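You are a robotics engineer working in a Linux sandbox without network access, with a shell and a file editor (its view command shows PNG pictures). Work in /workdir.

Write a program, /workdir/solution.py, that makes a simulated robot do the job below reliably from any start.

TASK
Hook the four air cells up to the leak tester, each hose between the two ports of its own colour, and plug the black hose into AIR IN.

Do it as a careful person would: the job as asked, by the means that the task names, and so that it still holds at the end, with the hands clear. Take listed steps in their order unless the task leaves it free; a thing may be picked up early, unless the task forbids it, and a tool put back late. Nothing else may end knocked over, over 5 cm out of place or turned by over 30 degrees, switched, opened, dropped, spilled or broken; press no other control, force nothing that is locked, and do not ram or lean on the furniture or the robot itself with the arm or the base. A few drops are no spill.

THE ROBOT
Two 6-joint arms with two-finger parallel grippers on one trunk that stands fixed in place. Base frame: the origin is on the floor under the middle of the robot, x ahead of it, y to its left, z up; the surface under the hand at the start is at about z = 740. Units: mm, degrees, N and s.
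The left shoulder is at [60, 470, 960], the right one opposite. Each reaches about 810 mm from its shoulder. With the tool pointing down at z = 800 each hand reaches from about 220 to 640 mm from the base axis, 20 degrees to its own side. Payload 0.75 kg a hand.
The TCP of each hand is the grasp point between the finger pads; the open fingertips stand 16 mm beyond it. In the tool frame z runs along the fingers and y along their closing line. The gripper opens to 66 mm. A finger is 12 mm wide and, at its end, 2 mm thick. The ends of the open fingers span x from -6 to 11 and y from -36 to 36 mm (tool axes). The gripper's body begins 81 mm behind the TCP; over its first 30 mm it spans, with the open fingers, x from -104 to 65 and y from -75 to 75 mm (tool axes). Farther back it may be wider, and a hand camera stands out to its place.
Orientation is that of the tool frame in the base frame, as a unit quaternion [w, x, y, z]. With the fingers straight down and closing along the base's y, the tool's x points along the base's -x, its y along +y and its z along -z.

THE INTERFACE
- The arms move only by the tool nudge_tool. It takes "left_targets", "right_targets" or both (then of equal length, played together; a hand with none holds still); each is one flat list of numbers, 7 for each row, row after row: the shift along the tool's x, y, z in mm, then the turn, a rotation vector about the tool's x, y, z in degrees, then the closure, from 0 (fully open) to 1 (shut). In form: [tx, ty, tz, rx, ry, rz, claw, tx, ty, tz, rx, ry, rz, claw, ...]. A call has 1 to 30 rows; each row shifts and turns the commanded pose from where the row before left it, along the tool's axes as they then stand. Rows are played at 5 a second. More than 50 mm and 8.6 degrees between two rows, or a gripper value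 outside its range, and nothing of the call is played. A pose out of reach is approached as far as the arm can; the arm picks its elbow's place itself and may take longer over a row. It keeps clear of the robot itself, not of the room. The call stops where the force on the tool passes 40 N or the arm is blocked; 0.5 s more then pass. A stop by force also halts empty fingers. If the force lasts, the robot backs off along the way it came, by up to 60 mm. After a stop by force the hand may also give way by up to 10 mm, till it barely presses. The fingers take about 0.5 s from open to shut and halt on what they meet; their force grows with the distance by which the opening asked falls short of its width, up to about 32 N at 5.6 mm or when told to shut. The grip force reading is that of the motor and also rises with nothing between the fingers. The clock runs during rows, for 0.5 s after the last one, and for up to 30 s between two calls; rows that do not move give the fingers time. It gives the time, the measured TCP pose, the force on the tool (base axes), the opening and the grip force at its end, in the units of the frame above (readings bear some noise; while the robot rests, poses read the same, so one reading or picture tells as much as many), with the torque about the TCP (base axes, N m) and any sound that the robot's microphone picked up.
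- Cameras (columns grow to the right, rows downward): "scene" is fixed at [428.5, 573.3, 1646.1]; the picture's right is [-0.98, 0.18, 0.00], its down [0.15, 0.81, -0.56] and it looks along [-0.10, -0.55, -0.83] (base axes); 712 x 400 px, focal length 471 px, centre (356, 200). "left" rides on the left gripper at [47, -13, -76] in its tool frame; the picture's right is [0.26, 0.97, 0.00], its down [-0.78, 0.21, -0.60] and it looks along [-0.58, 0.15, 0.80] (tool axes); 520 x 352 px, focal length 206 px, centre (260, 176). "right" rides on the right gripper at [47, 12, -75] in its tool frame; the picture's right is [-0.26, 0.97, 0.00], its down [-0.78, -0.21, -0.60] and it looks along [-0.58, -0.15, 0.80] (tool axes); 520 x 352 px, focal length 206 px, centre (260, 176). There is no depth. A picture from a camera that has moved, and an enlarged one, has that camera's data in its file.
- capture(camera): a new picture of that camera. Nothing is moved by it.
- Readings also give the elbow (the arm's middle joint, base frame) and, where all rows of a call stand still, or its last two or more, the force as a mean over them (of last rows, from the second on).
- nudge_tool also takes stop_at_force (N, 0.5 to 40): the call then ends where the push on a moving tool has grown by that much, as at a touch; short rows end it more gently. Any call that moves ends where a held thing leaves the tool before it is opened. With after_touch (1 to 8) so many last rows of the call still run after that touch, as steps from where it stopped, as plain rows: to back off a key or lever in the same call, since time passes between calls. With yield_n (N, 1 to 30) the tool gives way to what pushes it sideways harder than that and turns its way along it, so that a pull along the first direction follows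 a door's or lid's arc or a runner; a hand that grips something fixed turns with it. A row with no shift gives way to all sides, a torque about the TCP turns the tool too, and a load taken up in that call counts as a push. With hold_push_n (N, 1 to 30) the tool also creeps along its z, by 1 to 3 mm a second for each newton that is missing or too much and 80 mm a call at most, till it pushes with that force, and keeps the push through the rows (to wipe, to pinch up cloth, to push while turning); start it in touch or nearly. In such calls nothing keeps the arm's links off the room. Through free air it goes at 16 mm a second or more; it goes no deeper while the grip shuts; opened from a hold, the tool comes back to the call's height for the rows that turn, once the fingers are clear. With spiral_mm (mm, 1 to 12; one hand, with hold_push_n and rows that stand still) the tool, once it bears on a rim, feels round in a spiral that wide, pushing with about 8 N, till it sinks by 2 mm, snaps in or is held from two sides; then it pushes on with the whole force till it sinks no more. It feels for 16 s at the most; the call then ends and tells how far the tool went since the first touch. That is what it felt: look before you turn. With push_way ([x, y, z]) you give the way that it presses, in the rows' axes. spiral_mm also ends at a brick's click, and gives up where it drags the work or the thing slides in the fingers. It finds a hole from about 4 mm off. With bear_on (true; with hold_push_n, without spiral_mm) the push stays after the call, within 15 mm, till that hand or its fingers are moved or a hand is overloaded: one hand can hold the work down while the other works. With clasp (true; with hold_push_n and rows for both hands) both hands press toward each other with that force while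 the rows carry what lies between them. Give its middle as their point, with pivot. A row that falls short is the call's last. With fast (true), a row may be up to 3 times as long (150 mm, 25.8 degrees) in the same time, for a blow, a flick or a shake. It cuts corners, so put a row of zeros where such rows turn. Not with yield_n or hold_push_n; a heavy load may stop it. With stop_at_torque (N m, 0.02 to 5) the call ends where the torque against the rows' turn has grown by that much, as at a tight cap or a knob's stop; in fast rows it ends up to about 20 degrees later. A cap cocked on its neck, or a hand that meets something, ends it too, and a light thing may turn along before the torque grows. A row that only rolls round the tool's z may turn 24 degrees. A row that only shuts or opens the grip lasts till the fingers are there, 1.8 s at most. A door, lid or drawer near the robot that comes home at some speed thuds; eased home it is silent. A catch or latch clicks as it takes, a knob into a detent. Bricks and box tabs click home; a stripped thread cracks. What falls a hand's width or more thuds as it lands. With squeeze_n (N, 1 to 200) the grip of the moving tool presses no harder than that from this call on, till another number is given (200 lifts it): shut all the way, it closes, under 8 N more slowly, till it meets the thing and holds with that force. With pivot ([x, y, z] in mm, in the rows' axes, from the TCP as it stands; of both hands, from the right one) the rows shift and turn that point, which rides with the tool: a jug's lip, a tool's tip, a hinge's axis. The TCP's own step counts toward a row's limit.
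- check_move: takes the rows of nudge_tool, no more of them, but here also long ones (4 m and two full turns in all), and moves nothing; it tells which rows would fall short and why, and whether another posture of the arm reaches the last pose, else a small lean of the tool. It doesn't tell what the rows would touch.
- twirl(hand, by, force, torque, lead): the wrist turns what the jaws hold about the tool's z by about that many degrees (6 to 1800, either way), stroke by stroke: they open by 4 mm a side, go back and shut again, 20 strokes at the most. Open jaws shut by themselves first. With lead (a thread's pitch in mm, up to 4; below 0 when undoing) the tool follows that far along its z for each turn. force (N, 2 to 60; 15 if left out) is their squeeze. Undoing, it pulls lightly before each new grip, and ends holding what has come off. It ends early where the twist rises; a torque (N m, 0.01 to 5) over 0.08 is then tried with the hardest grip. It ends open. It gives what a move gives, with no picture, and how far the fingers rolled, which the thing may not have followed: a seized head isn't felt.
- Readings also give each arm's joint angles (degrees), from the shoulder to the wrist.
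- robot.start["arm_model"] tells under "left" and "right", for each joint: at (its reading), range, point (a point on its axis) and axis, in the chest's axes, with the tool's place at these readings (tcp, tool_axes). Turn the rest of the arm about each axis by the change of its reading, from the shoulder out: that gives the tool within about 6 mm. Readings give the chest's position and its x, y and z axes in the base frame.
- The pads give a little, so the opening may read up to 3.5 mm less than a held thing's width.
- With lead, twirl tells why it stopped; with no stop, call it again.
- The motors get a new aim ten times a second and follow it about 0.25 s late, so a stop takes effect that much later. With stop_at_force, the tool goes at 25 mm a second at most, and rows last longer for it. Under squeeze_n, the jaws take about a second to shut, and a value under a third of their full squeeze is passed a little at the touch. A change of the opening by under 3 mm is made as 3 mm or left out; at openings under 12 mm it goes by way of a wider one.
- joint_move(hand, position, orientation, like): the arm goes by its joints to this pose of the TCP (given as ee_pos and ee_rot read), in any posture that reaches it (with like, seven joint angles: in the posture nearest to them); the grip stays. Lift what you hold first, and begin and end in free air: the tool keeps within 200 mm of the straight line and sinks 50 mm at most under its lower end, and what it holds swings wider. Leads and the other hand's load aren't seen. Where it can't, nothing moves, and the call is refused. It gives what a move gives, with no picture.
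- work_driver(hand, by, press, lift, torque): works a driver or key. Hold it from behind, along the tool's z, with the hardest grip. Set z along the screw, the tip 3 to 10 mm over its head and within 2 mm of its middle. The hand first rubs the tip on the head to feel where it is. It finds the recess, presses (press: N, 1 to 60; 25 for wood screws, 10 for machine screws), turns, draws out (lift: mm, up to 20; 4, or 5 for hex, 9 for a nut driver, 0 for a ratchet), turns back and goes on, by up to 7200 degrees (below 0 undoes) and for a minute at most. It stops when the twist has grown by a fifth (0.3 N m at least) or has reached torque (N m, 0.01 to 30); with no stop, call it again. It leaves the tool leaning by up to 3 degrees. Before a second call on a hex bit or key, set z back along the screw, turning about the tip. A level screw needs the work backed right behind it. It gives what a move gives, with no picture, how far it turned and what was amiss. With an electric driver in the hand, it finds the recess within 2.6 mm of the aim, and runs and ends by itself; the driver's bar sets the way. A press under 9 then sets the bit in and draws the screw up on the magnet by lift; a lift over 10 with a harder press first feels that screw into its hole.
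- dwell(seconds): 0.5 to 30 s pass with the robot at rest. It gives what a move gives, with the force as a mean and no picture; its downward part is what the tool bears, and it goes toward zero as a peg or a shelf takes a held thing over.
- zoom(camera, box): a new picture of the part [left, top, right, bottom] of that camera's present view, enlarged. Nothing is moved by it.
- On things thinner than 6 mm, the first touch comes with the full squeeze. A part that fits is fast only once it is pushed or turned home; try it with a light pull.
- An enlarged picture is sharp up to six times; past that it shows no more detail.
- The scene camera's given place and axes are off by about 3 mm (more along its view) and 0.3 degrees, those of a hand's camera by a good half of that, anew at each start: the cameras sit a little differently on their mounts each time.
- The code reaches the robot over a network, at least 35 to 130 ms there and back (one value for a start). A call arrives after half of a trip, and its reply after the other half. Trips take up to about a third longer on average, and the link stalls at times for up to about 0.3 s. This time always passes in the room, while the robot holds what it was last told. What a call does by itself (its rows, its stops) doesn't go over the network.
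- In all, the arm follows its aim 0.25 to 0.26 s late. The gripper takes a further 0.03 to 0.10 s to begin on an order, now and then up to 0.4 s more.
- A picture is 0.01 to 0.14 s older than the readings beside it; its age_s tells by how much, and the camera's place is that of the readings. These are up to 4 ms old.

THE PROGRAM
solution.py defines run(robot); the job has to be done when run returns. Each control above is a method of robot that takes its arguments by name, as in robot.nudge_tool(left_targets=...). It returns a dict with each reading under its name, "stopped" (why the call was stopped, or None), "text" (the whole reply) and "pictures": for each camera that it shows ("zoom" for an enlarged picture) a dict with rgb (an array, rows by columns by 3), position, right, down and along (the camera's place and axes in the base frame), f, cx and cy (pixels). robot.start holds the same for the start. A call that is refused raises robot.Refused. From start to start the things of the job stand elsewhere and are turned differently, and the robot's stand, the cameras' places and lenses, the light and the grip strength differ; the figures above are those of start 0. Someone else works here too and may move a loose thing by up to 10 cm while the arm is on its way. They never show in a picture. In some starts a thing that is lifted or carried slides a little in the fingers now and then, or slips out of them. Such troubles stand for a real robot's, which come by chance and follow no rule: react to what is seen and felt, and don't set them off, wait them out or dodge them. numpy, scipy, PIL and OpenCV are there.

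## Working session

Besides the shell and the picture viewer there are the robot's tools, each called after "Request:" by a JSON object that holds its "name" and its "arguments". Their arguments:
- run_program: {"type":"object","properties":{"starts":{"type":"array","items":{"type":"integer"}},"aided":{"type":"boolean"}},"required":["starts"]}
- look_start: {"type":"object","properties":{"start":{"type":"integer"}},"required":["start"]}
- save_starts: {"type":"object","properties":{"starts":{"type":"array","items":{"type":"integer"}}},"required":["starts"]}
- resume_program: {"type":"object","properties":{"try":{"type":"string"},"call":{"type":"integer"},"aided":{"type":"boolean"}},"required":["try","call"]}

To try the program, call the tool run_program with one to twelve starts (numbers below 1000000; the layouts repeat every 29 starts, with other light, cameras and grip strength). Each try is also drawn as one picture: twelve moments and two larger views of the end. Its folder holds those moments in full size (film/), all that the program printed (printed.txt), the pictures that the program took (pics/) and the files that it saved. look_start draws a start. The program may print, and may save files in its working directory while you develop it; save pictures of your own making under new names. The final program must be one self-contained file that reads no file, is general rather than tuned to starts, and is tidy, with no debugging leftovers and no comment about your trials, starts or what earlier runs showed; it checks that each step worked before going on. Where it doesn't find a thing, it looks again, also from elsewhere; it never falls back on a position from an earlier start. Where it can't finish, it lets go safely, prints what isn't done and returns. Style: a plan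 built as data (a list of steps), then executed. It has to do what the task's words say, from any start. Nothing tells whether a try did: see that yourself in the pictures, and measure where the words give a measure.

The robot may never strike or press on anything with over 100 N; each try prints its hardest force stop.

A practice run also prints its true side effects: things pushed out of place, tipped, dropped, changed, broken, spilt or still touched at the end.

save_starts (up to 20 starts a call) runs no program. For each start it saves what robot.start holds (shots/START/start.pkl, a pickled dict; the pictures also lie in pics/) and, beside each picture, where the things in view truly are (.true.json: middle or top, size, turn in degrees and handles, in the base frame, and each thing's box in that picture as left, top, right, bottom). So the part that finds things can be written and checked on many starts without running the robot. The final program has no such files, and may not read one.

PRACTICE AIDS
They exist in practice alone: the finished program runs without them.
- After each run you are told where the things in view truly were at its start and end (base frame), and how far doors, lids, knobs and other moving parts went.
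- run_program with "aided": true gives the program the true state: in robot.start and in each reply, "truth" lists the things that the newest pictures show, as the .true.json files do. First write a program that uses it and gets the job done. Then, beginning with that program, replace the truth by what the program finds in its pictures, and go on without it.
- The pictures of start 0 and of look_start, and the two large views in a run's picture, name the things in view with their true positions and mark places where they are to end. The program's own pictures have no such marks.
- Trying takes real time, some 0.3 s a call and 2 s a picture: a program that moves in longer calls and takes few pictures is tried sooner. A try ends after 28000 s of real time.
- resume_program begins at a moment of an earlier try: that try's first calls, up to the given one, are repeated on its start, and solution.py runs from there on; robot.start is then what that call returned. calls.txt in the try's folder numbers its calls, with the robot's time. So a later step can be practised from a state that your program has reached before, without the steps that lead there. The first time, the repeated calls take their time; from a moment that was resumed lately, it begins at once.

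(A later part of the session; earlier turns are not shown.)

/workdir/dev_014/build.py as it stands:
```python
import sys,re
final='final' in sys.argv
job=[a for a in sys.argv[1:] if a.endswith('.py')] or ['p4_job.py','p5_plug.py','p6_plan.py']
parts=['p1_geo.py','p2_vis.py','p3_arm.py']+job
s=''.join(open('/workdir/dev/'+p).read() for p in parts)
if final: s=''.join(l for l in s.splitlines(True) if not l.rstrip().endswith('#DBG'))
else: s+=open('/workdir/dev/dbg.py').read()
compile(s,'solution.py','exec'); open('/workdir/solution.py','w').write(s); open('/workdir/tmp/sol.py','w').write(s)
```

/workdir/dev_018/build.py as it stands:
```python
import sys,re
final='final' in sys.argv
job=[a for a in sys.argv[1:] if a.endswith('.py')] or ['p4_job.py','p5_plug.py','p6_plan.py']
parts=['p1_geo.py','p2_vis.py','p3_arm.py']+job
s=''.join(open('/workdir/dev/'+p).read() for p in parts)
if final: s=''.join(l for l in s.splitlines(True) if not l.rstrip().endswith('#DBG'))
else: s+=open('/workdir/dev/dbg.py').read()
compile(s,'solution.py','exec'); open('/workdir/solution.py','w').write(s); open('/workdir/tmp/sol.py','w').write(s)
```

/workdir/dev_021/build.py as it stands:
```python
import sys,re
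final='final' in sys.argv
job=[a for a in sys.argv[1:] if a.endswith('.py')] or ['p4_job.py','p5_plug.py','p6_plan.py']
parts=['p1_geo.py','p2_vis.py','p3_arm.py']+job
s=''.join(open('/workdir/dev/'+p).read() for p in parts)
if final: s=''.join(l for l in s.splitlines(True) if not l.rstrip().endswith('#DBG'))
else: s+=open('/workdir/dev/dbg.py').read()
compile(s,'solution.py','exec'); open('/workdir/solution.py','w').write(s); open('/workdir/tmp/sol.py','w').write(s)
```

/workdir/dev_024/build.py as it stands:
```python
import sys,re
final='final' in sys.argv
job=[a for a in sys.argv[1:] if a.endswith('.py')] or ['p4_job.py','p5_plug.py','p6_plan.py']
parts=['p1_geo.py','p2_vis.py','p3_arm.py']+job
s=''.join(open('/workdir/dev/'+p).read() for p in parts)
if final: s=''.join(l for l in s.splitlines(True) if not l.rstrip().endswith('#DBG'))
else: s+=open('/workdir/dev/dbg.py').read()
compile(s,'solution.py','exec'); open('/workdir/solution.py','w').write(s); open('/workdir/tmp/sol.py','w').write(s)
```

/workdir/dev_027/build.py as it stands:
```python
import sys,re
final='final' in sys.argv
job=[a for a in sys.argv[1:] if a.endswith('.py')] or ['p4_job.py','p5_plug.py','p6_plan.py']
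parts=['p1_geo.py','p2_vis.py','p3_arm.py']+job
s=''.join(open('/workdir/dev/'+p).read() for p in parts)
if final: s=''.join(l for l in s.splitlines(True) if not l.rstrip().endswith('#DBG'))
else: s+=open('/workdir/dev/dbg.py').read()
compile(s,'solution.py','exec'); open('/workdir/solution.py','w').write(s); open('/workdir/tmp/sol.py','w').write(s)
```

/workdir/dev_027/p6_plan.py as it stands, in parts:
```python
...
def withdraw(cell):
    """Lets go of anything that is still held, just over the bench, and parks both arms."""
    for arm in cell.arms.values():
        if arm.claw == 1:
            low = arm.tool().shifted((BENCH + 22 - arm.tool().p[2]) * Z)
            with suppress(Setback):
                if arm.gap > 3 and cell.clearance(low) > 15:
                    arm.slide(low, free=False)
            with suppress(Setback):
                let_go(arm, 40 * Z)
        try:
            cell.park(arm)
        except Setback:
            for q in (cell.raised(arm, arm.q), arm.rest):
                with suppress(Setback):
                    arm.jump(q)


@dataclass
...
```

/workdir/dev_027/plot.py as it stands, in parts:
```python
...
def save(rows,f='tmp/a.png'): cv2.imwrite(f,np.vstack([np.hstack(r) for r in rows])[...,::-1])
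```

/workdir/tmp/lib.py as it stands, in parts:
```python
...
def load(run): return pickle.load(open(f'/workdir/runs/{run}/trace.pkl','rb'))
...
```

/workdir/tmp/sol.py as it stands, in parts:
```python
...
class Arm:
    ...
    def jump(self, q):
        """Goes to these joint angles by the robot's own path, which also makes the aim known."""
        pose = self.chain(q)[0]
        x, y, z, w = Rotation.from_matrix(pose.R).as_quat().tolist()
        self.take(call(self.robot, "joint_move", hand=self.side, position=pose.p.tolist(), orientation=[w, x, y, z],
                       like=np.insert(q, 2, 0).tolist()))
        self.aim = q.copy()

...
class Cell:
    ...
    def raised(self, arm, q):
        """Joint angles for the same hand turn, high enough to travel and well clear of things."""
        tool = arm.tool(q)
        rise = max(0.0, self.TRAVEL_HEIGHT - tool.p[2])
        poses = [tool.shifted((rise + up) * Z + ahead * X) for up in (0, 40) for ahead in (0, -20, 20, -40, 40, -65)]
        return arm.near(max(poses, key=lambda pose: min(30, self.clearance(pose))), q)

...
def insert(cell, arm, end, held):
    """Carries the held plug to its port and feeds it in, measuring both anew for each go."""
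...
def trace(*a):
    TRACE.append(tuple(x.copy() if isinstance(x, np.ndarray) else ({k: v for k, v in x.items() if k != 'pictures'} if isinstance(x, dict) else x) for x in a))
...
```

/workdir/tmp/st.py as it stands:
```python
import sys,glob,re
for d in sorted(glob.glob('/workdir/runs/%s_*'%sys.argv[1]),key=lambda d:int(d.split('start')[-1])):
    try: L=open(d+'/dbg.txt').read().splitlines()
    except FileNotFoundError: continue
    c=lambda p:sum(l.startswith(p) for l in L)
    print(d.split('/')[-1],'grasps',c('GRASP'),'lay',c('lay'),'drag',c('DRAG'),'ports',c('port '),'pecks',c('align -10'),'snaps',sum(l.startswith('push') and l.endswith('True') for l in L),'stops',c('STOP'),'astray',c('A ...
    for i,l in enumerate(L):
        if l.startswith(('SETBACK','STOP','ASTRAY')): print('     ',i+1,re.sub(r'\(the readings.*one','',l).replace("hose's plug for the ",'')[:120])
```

```bash
cd /workdir; python3 tmp/st.py 028; grep -n "=====\|^above\|SETBACK\|STOP\|resynced\|ASTRAY" runs/028_start213/dbg.txt | grep -v "secure\|size_up" | cut -c1-150; diff <(cut -d' ' -f1,4 runs/027_start213/calls.txt) <(cut -d' ' -f1,4 runs/028_start213/calls.txt) | head -3
```

```text
028_start213 grasps 15 lay 2 drag 3 ports 9 pecks 9 snaps 9 stops 2 astray 0 maxF 31.5
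      388 SETBACK the red hose is not in the fingers 
      418 STOP stopped in row 8 (right hand): the force on the tool passed its limit at 40 N  [] [ 311.22 -250.61  777.62]
      420 SETBACK the right arm was held up 
      445 SETBACK the red rack is not in the fingers 
      468 SETBACK the red rack is not in the fingers 
      479 STOP stopped in row 1 (right hand): the force on the tool passed its limit at 48 N  [] [ 340.82 -289.33  765.49]
1:===== fold the left arm 2 t 0.00
2:===== fold the right arm 2 t 1.40
3:===== survey the tester 3 t 2.80
21:===== survey the rack 3 t 31.40
69:===== connect the green hose's plug for the rack 9 t 87.40
77:above [ 0.18  1.15 -2.39]
90:above [-1.73  0.81 -0.65]
118:===== rescue the green hose's plug for the tester 3 t 165.00
121:===== connect the yellow hose's plug for the tester 9 t 169.50
129:above [-0.85 -0.45 -0.41]
142:above [ 1.46 -1.87 -1.26]
167:===== rescue the yellow hose's plug for the rack 3 t 239.30
170:===== connect the red hose's plug for the tester 9 t 243.60
178:above [-0.93  0.84 -1.17]
191:above [-1.88 -0.67 -1.28]
219:===== rescue the red hose's plug for the rack 3 t 327.70
222:===== connect the blue hose's plug for the tester 9 t 332.20
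230:above [-0.49 -0.5  -2.74]
257:===== rescue the blue hose's plug for the rack 3 t 377.10
260:===== connect the green hose's plug for the tester 9 t 381.10
268:above [-0.57  1.13  0.95]
293:===== connect the blue hose's plug for the rack 9 t 424.20
301:above [ 0.35  3.08 -0.07]
327:===== connect the yellow hose's plug for the rack 9 t 472.90
335:above [-2.25  0.34 -1.56]
361:===== connect the red hose's plug for the rack 9 t 520.20
385:above [-0.38  0.58 -0.63]
388:SETBACK the red hose is not in the fingers 
389:===== connect the red hose's plug for the rack 8 t 574.90
415:above [ 0.41  1.25 -1.54]
418:STOP stopped in row 8 (right hand): the force on the tool passed its limit at 40 N (the readings are from after the stop); the commanded pose is n
419:resynced [ 313.03 -252.29  777.7 ] [ 0.33 -1.09 -0.01  0.36 -0.17 -0.18] [ 6.5  1.8 -2.5]
420:SETBACK the right arm was held up 
421:===== connect the red hose's plug for the rack 7 t 650.00
441:above [-0.1   2.88 -0.58]
445:SETBACK the red hose's plug for the rack is not in the fingers 
446:===== connect the red hose's plug for the rack 6 t 700.50
464:above [-1.    0.68 -1.38]
468:SETBACK the red hose's plug for the rack is not in the fingers 
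469:===== connect the red hose's plug for the rack 5 t 745.60
477:above [-0.05  1.41 -0.29]
479:STOP stopped in row 1 (right hand): the force on the tool passed its limit at 48 N (the readings are from after the stop); the commanded pose is n
480:resynced [ 340.52 -289.43  766.  ] [-0.03 -1.01 -0.33 -0.11 -0.02  0.21] [-3.  -1.9  3.3]
528:===== connect the black hose's plug for the tester 9 t 822.40
536:above [-2.12 -1.48  1.19]
89c89
< 89 nudge_tool
---
```

```bash
cd /workdir; python3 - <<'E'
import pickle,os,glob,numpy as np
np.set_printoptions(precision=2,suppress=True,linewidth=160)
rows=pickle.load(open('tmp/rows213.pkl','rb'))
for c,t,f,j in rows:
    if c in (835,838,841,844,847,850,875,878,883,886,889): print(c,t,j['position'],j['along'])
print([ (c,round(t),'S' if j.get('position',[0,0,0])[2]>1300 else round(j.get('f',0))) for c,t,f,j in rows if 380<t<570])
# size of aim - q at the parked pose in logged runs
for d in sorted(glob.glob('runs/024_*')+glob.glob('runs/028_*')):
    T=pickle.load(open(d+'/trace.pkl','rb'))
    out=[]
    for side in ('left','right'):
        S=[x for x in T if x[0]=='send' and x[1]==side]
        P=np.array([np.array(x[5][side+'_ee_pos']) for x in S])
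        E=np.array([x[3]-x[4] for x in S])
        k=P[:,2]>1060
        out.append(np.ptp(E[k],axis=0))
    print(d,*out)
    del T
E
```

```text
835 1246.1 [89.7, -600.3, 1020.0] [0.7455, -0.198, -0.6364]
838 1250.4 [102.9, -357.6, 1028.9] [0.8033, -0.1277, -0.5817]
841 1254.0 [99.9, -131.7, 1030.5] [0.7949, -0.1103, -0.5966]
844 1257.1 [234.5, -134.0, 1030.1] [0.8014, -0.1253, -0.5848]
847 1260.8 [237.9, -362.8, 1025.5] [0.8018, -0.1506, -0.5784]
850 1264.5 [229.4, -598.4, 1018.8] [0.7742, -0.1926, -0.603]
875 1310.9 [90.8, -601.5, 1023.4] [0.7464, -0.1987, -0.6352]
878 1315.2 [101.4, -356.7, 1029.8] [0.804, -0.124, -0.5816]
883 1321.7 [242.3, -132.9, 1010.9] [0.7972, -0.1443, -0.5863]
886 1325.4 [247.1, -360.6, 1013.1] [0.7976, -0.1707, -0.5786]
889 1328.9 [236.2, -598.6, 1013.3] [0.7686, -0.2118, -0.6038]
[(289, 381, 1227), (291, 383, 947), (315, 406, 966), (317, 410, 'S'), (318, 410, 'S'), (321, 417, 681), (324, 420, 480), (332, 431, 1114), (334, 432, 852), (357, 454, 953), (359, 458, 'S'), (362, 465, 658), (365, 468, 491), (374, 480, 1114), (376, 482, 849), (383, 490, 1227), (385, 491, 842), (392, 498, 1132), (394, 500, 849), (401, 507, 1207), (403, 509, 842), (416, 535, 1029), (419, 538, 1132), (421, 543, 'S'), (424, 549, 695), (427, 553, 457), (435, 563, 877), (437, 565, 770)]
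runs/024_start145 [0.33 1.01 1.23 0.45 0.57 0.33] [0.45 0.67 0.85 0.15 0.53 0.66]
runs/024_start149 [0.43 0.72 0.94 0.38 0.59 0.52] [0.59 0.67 0.88 0.2  0.33 0.56]
runs/024_start150 [0.52 0.64 1.18 0.31 0.66 0.85] [0.54 1.03 1.46 0.44 0.6  1.01]
runs/024_start153 [0.31 0.46 0.87 0.34 0.52 0.43] [0.41 0.76 0.68 0.32 0.36 0.51]
runs/024_start155 [0.55 0.71 0.88 0.28 0.69 0.67] [0.22 0.8  1.01 0.39 0.45 0.7 ]
runs/024_start164 [0.95 0.85 1.32 0.48 0.84 0.8 ] [1.05 1.16 1.32 0.56 0.72 1.18]
runs/024_start170 [0.51 0.47 1.16 0.39 0.48 1.03] [0.48 0.42 0.95 0.33 0.41 0.44]
runs/024_start174 [0.58 1.01 1.33 0.32 1.16 0.53] [0.63 1.44 1.79 0.23 0.66 0.89]
runs/024_start176 [0.64 0.55 0.79 0.39 0.47 0.49] [0.81 0.99 1.48 0.52 0.39 0.81]
runs/024_start182 [0.91 0.49 0.69 0.39 0.65 1.02] [0.49 0.28 0.88 0.26 0.65 0.47]
runs/024_start187 [0.64 1.08 1.6  0.41 0.92 1.12] [0.86 1.14 1.43 0.34 0.79 0.78]
runs/024_start194 [0.31 0.38 0.89 0.42 0.69 0.67] [0.39 0.64 0.89 0.2  0.49 0.47]
runs/028_start213 [0.57 0.72 1.16 0.24 0.61 0.55] [0.69 0.56 0.63 0.46 0.49 0.77]
```

```bash
cd /workdir; python3 - <<'E'
import pickle,os,glob,re,collections,numpy as np
C=collections.Counter()
for d in sorted(glob.glob('runs/02[0-48]_*')+glob.glob('runs/01[89]_*')):
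    if not os.path.exists(d+'/trace.pkl'): continue
    try: T=pickle.load(open(d+'/trace.pkl','rb'))
    except Exception as e: continue
    for x in T:
        if x[0]=='send':
            for l in x[5]['text'].splitlines():
                if not re.match(r'(left_|right_|time|chest)',l):
                    C[re.sub(r'-?\d+\.?\d*','#',l).replace('left hand','H').replace('right hand','H')[:230]]+=1
    del T
for k,v in C.most_common(25): print(v,k)
E
```

```text
15809 left joints allow a turn about the tool's z of: [#, #]
15547 right joints allow a turn about the tool's z of: [#, #]
10613 stops so far: #, the hardest at # N
600 heard: snap
589 stops so far: #
91 stopped in row # (H): the force on the tool passed its limit at # N (the readings are from after the stop); the commanded pose is now the measured one
12 stopped in row # (H): the arm was blocked; the commanded pose is now the measured one
5 stopped in row # (H): the held thing left the tool; the commanded pose is now the measured one
```

```bash
cd /workdir; sed -n 300,422p runs/027_start213/calls.txt | awk '{printf "%s:%s%s ", $1,$2,($4=="zoom"?"Z":($4=="joint_move"?"J":""))}'; echo; python3 - <<'E'
import pickle,os,numpy as np
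from PIL import Image, ImageDraw
rows=pickle.load(open('tmp/rows213.pkl','rb'))
sel=[r for r in rows if r[0] in (324,332,357,359,362,365,374,376,383,385,416,419)]
W=Image.new('RGB',(4*325,3*220))
for i,(c,t,f,j) in enumerate(sel):
    im=Image.open(f).convert('RGB').resize((325,220)); ImageDraw.Draw(im).text((3,3),'call %d t=%.0f'%(c,t),fill=(255,0,255))
    W.paste(im,((i%4)*325,(i//4)*220)); print(c,j.get('position'))
W.save('tmp/s213b.jpg')
E
```

```text
300:391.5 301:392.4 302:393.2 303:394.1 304:394.9 305:395.9 306:396.8J 307:397.8 308:399.3 309:400.1J 310:401.0 311:402.0 312:403.5 313:404.7 314:405.6 315:405.7Z 316:409.4 317:409.6Z 318:409.9Z 319:415.8 320:416.6 321:416.8Z 322:418.6 323:419.6 324:419.7Z 325:420.9 326:422.0 327:422.8 328:423.9 329:425.3 330:429.9 331:430.7 332:430.8Z 333:432.3 334:432.4Z 335:434.1 336:435.0 337:435.8 338:436.6 339:437.5 340:438.3 341:439.2 342:440.1 343:441.0 344:441.9 345:442.7 346:443.5 347:444.4 348:445.4 349:446.3 350:447.1 351:447.9 352:448.8 353:449.8 354:451.3 355:452.5 356:453.4 357:453.5Z 358:457.5 359:457.6Z 360:463.7 361:464.6 362:464.7Z 363:467.2 364:468.1 365:468.2Z 366:469.5 367:470.3 368:471.6 369:472.4 370:473.4 371:475.1 372:479.3 373:480.1 374:480.3Z 375:481.9 376:482.0Z 377:483.9 378:484.8 379:485.6 380:487.1 381:488.6 382:489.4 383:489.6Z 384:490.5 385:490.6Z 386:492.7 387:493.6 388:494.4 389:495.8 390:497.1 391:498.0 392:498.1Z 393:499.7 394:499.9Z 395:501.8 396:502.6 397:503.4 398:504.9 399:506.2 400:507.0 401:507.1Z 402:508.7 403:508.8Z 404:510.9 405:511.7 406:512.6 407:514.0 408:518.0 409:519.5 410:520.4 411:521.4 412:523.0 413:529.5 414:534.0 415:534.8 416:535.0Z 417:536.7 418:537.5 419:537.7Z 420:542.6 421:542.8Z 422:548.2 
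324 [281.5, 54.4, 816.9]
332 [314.9, 48.9, 887.3]
357 [318.8, 37.3, 938.3]
359 [443.3, -832.0, 1593.9]
362 [419.2, -449.1, 940.1]
365 [409.7, -414.7, 823.6]
374 [319.5, -257.4, 893.1]
376 [319.6, -257.1, 893.3]
383 [321.6, -211.6, 893.4]
385 [321.8, -211.3, 893.8]
416 [321.5, -285.5, 953.1]
419 [336.0, -230.0, 950.0]
```

View /workdir/tmp/s213b.jpg

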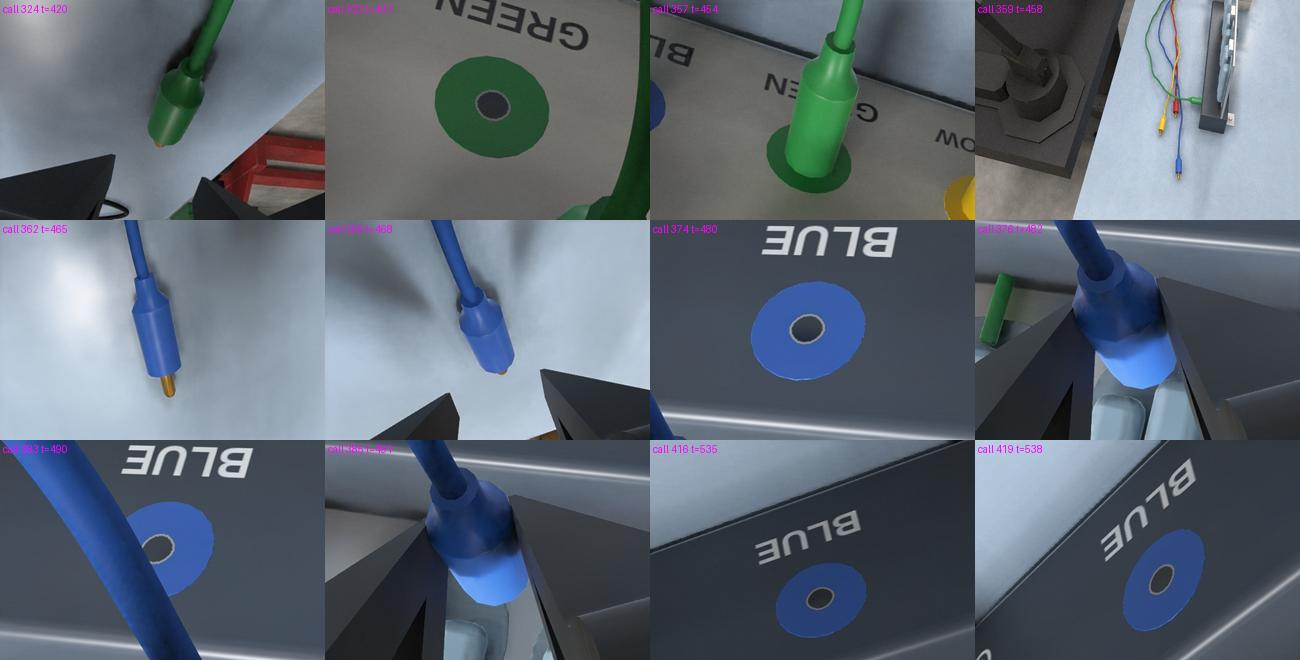

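```bash
cd /workdir; python3 - <<'E'
import sys
sys.path.insert(0,'tmp')
s=open('dev/p6_plan.py').read()
old='''        except Setback:
            for q in (cell.raised(arm, arm.q), arm.rest):
                with suppress(Setback):
                    arm.jump(q)
'''
new='''        except Setback:
            with suppress(Setback):
                arm.jump(cell.raised(arm, arm.q))
        with suppress(Setback):
            arm.jump(arm.rest)      # also sets right an aim that has drifted from the robot's own
'''
assert s.count(old)==1
open('dev/p6_plan.py','w').write(s.replace(old,new))
E
sed -n '408,420p;436,445p;470,484p' runs/028_start213/dbg.txt | cut -c1-140; python3 tmp/m.py tmp/s213c.jpg 4 0.62 $(ls runs/028_start213/v*.jpg | awk -F'/v' '{n=$2+0; print n, $0}' | sort -n | awk '{print $2}' | tail -42 | head -24 | awk 'NR%2==0') 2>&1 | tail -1
```

```text
seek []
  pic 106 refit
refit 0.45 [ 0.3  -0.37  0.33]
BURIED
  pic 107 hose
DRAG [ 301.71 -277.35  743.  ] right 0 0 0 [-17.9   70.09   0.  ]
  pic 108 hose
above [ 0.41  1.25 -1.54]
down 2 [-0.5  -1.   -1.25] [-11.9  -8.6  16.7]
shut [ 0.02 -0.53 -1.17] 3.50
STOP stopped in row 8 (right hand): the force on the tool passed its limit at 40 N (the readings are from after the stop); the commanded pos
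resynced [ 313.03 -252.29  777.7 ] [ 0.33 -1.09 -0.01  0.36 -0.17 -0.18] [ 6.5  1.8 -2.5]
SETBACK the right arm was held up 
  pic 116 seek
seek [(348.0, -318.7, 748.0, -51, 1)]
GRASP right 40 0 0.00 direct ease 18.81
  pic 117 seek
seek [(350.4, -322.6, 744.2, -48, 0)]
above [-0.1   2.88 -0.58]
down 2 [4.61 2.46 2.24] [-0.2 -3.7 13.9]
shut [7.24 3.91 3.03] 17.70
lifted 18.00 back 25.00
SETBACK the red hose's plug for the rack is not in the fingers 
  pic 126 seek
seek [(346.1, -296.4, 748.0, -45, 0)]
  pic 127 seek
seek [(343.6, -296.7, 749.0, -46, 0)]
GRASP right 40 0 0.00 direct ease 18.81
  pic 128 seek
seek [(344.1, -297.4, 748.3, -46, 1)]
above [-0.05  1.41 -0.29]
down 2 [3.3  0.84 7.26] [-13.6 -10.1  33.1]
STOP stopped in row 1 (right hand): the force on the tool passed its limit at 48 N (the readings are from after the stop); the commanded pos
resynced [ 340.52 -289.43  766.  ] [-0.03 -1.01 -0.33 -0.11 -0.02  0.21] [-3.  -1.9  3.3]
shut [3.57 1.03 8.59] 14.80
lifted 14.20 back 25.00
cal right 1 [-0.65 -0.13 -0.11  1.34  1.64 -1.26] [-0.06 -1.72 -0.22] [ 461.74 -257.26  785.89] -0.36 res [0.05]
  pic 129 port
```

View /workdir/tmp/s213c.jpg

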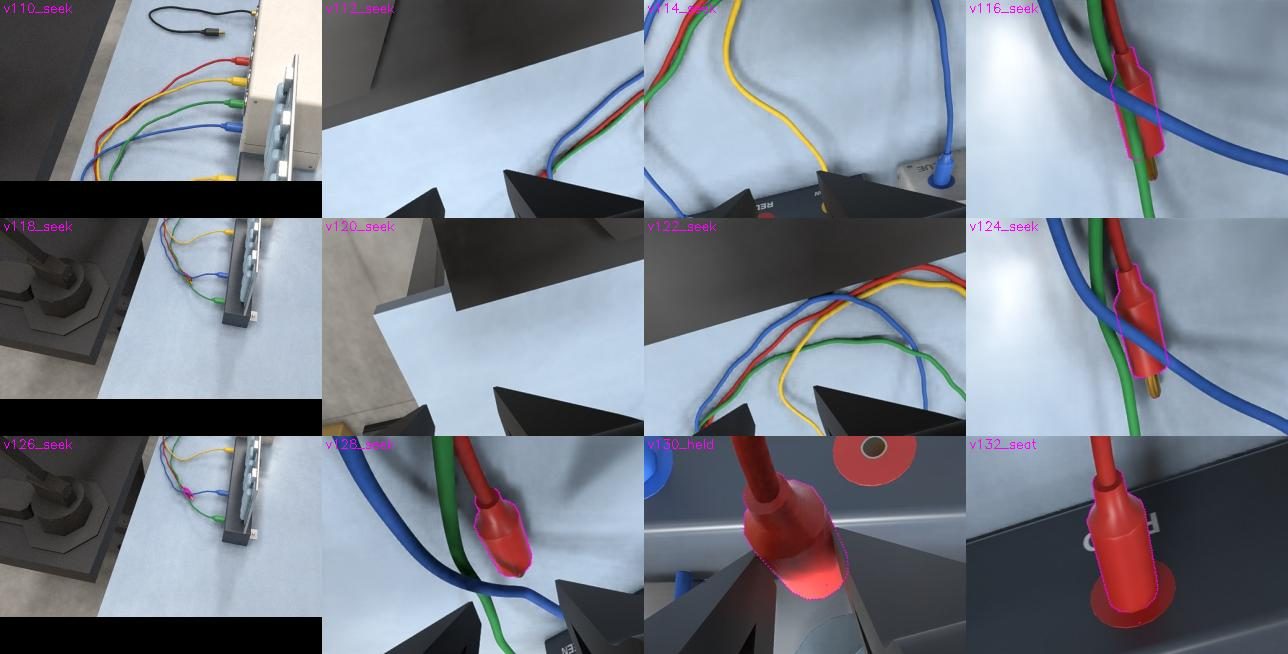

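```bash
cd /workdir; python3 dev/build.py final; python3 tmp/lint.py; diff final_027.py solution.py; grep -c "DBG\|dbg\|open(" solution.py; md5sum solution.py; cp solution.py final_029.py
```

```text
undefined set()
unused ['_', '__init__', '__matmul__', '__str__', 'run']
long lines [] 1658
1582,1584c1582,1585
<             for q in (cell.raised(arm, arm.q), arm.rest):
<                 with suppress(Setback):
<                     arm.jump(q)
---
>             with suppress(Setback):
>                 arm.jump(cell.raised(arm, arm.q))
>         with suppress(Setback):
>             arm.jump(arm.rest)      # also sets right an aim that has drifted from the robot's own
0
666ad7356dc48fa64e4227fd3d5d6853  solution.py
```

Request:
{"name": "run_program", "arguments": {"starts": [242]}}

```text
start 242: the program ran to its end; ended at 745 s after 629 calls; force stops 4, the hardest at 40 N; side effects: none; picture: runs/029_start242/film.png
truly, at the start (base frame, mm): green hose middle [246.0, -113.0, 743.0]; green hose plug middle [253.0, 205.0, 748.0], turned 1.0 degrees; green hose plug middle [234.0, -431.0, 748.0], turned -5.0 degrees; red hose middle [403.0, -204.0, 744.0]; red hose plug middle [418.0, 112.0, 748.0], turned -180.0 degrees; red hose plug middle [387.0, -521.0, 748.0], turned 177.0 degrees; blue hose middle [377.0, -205.0, 744.0]; blue hose plug middle [323.0, 109.0, 748.0], turned 10.0 degrees; blue hose plug middle [427.0, -520.0, 748.0], turned 8.0 degrees; yellow hose middle [387.0, -122.0, 745.0]; yellow hose plug middle [401.0, 195.0, 748.0], turned -5.0 degrees; yellow hose plug middle [371.0, -438.0, 748.0], turned 9.0 degrees; black hose middle [328.0, 331.0, 746.0]; black hose plug middle [383.0, 287.0, 748.0], turned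 66.0 degrees
truly, at the end (base frame, mm): green hose middle [326.0, -162.0, 760.0]; green hose plug middle [453.0, 47.0, 785.0], turned -87.0 degrees; green hose plug middle [453.0, -381.0, 785.0], turned -89.0 degrees; red hose middle [315.0, -33.0, 757.0]; red hose plug middle [452.0, 163.0, 785.0], turned 88.0 degrees; red hose plug middle [453.0, -213.0, 785.0], turned -83.0 degrees; blue hose middle [313.0, -122.0, 757.0]; blue hose plug middle [452.0, -11.0, 785.0], turned -88.0 degrees; blue hose plug middle [453.0, -297.0, 785.0], turned -74.0 degrees; yellow hose middle [299.0, -29.0, 758.0]; yellow hose plug middle [453.0, 105.0, 785.0], turned 36.0 degrees; yellow hose plug middle [453.0, -129.0, 785.0], turned 89.0 degrees; black hose middle [361.0, 279.0, 758.0]; black hose plug middle [453.0, 221.0, 785.0], turned 72.0 degrees
```

```bash
cd /workdir; cat runs/029_start242/printed.txt
```

```text
(no output)
```

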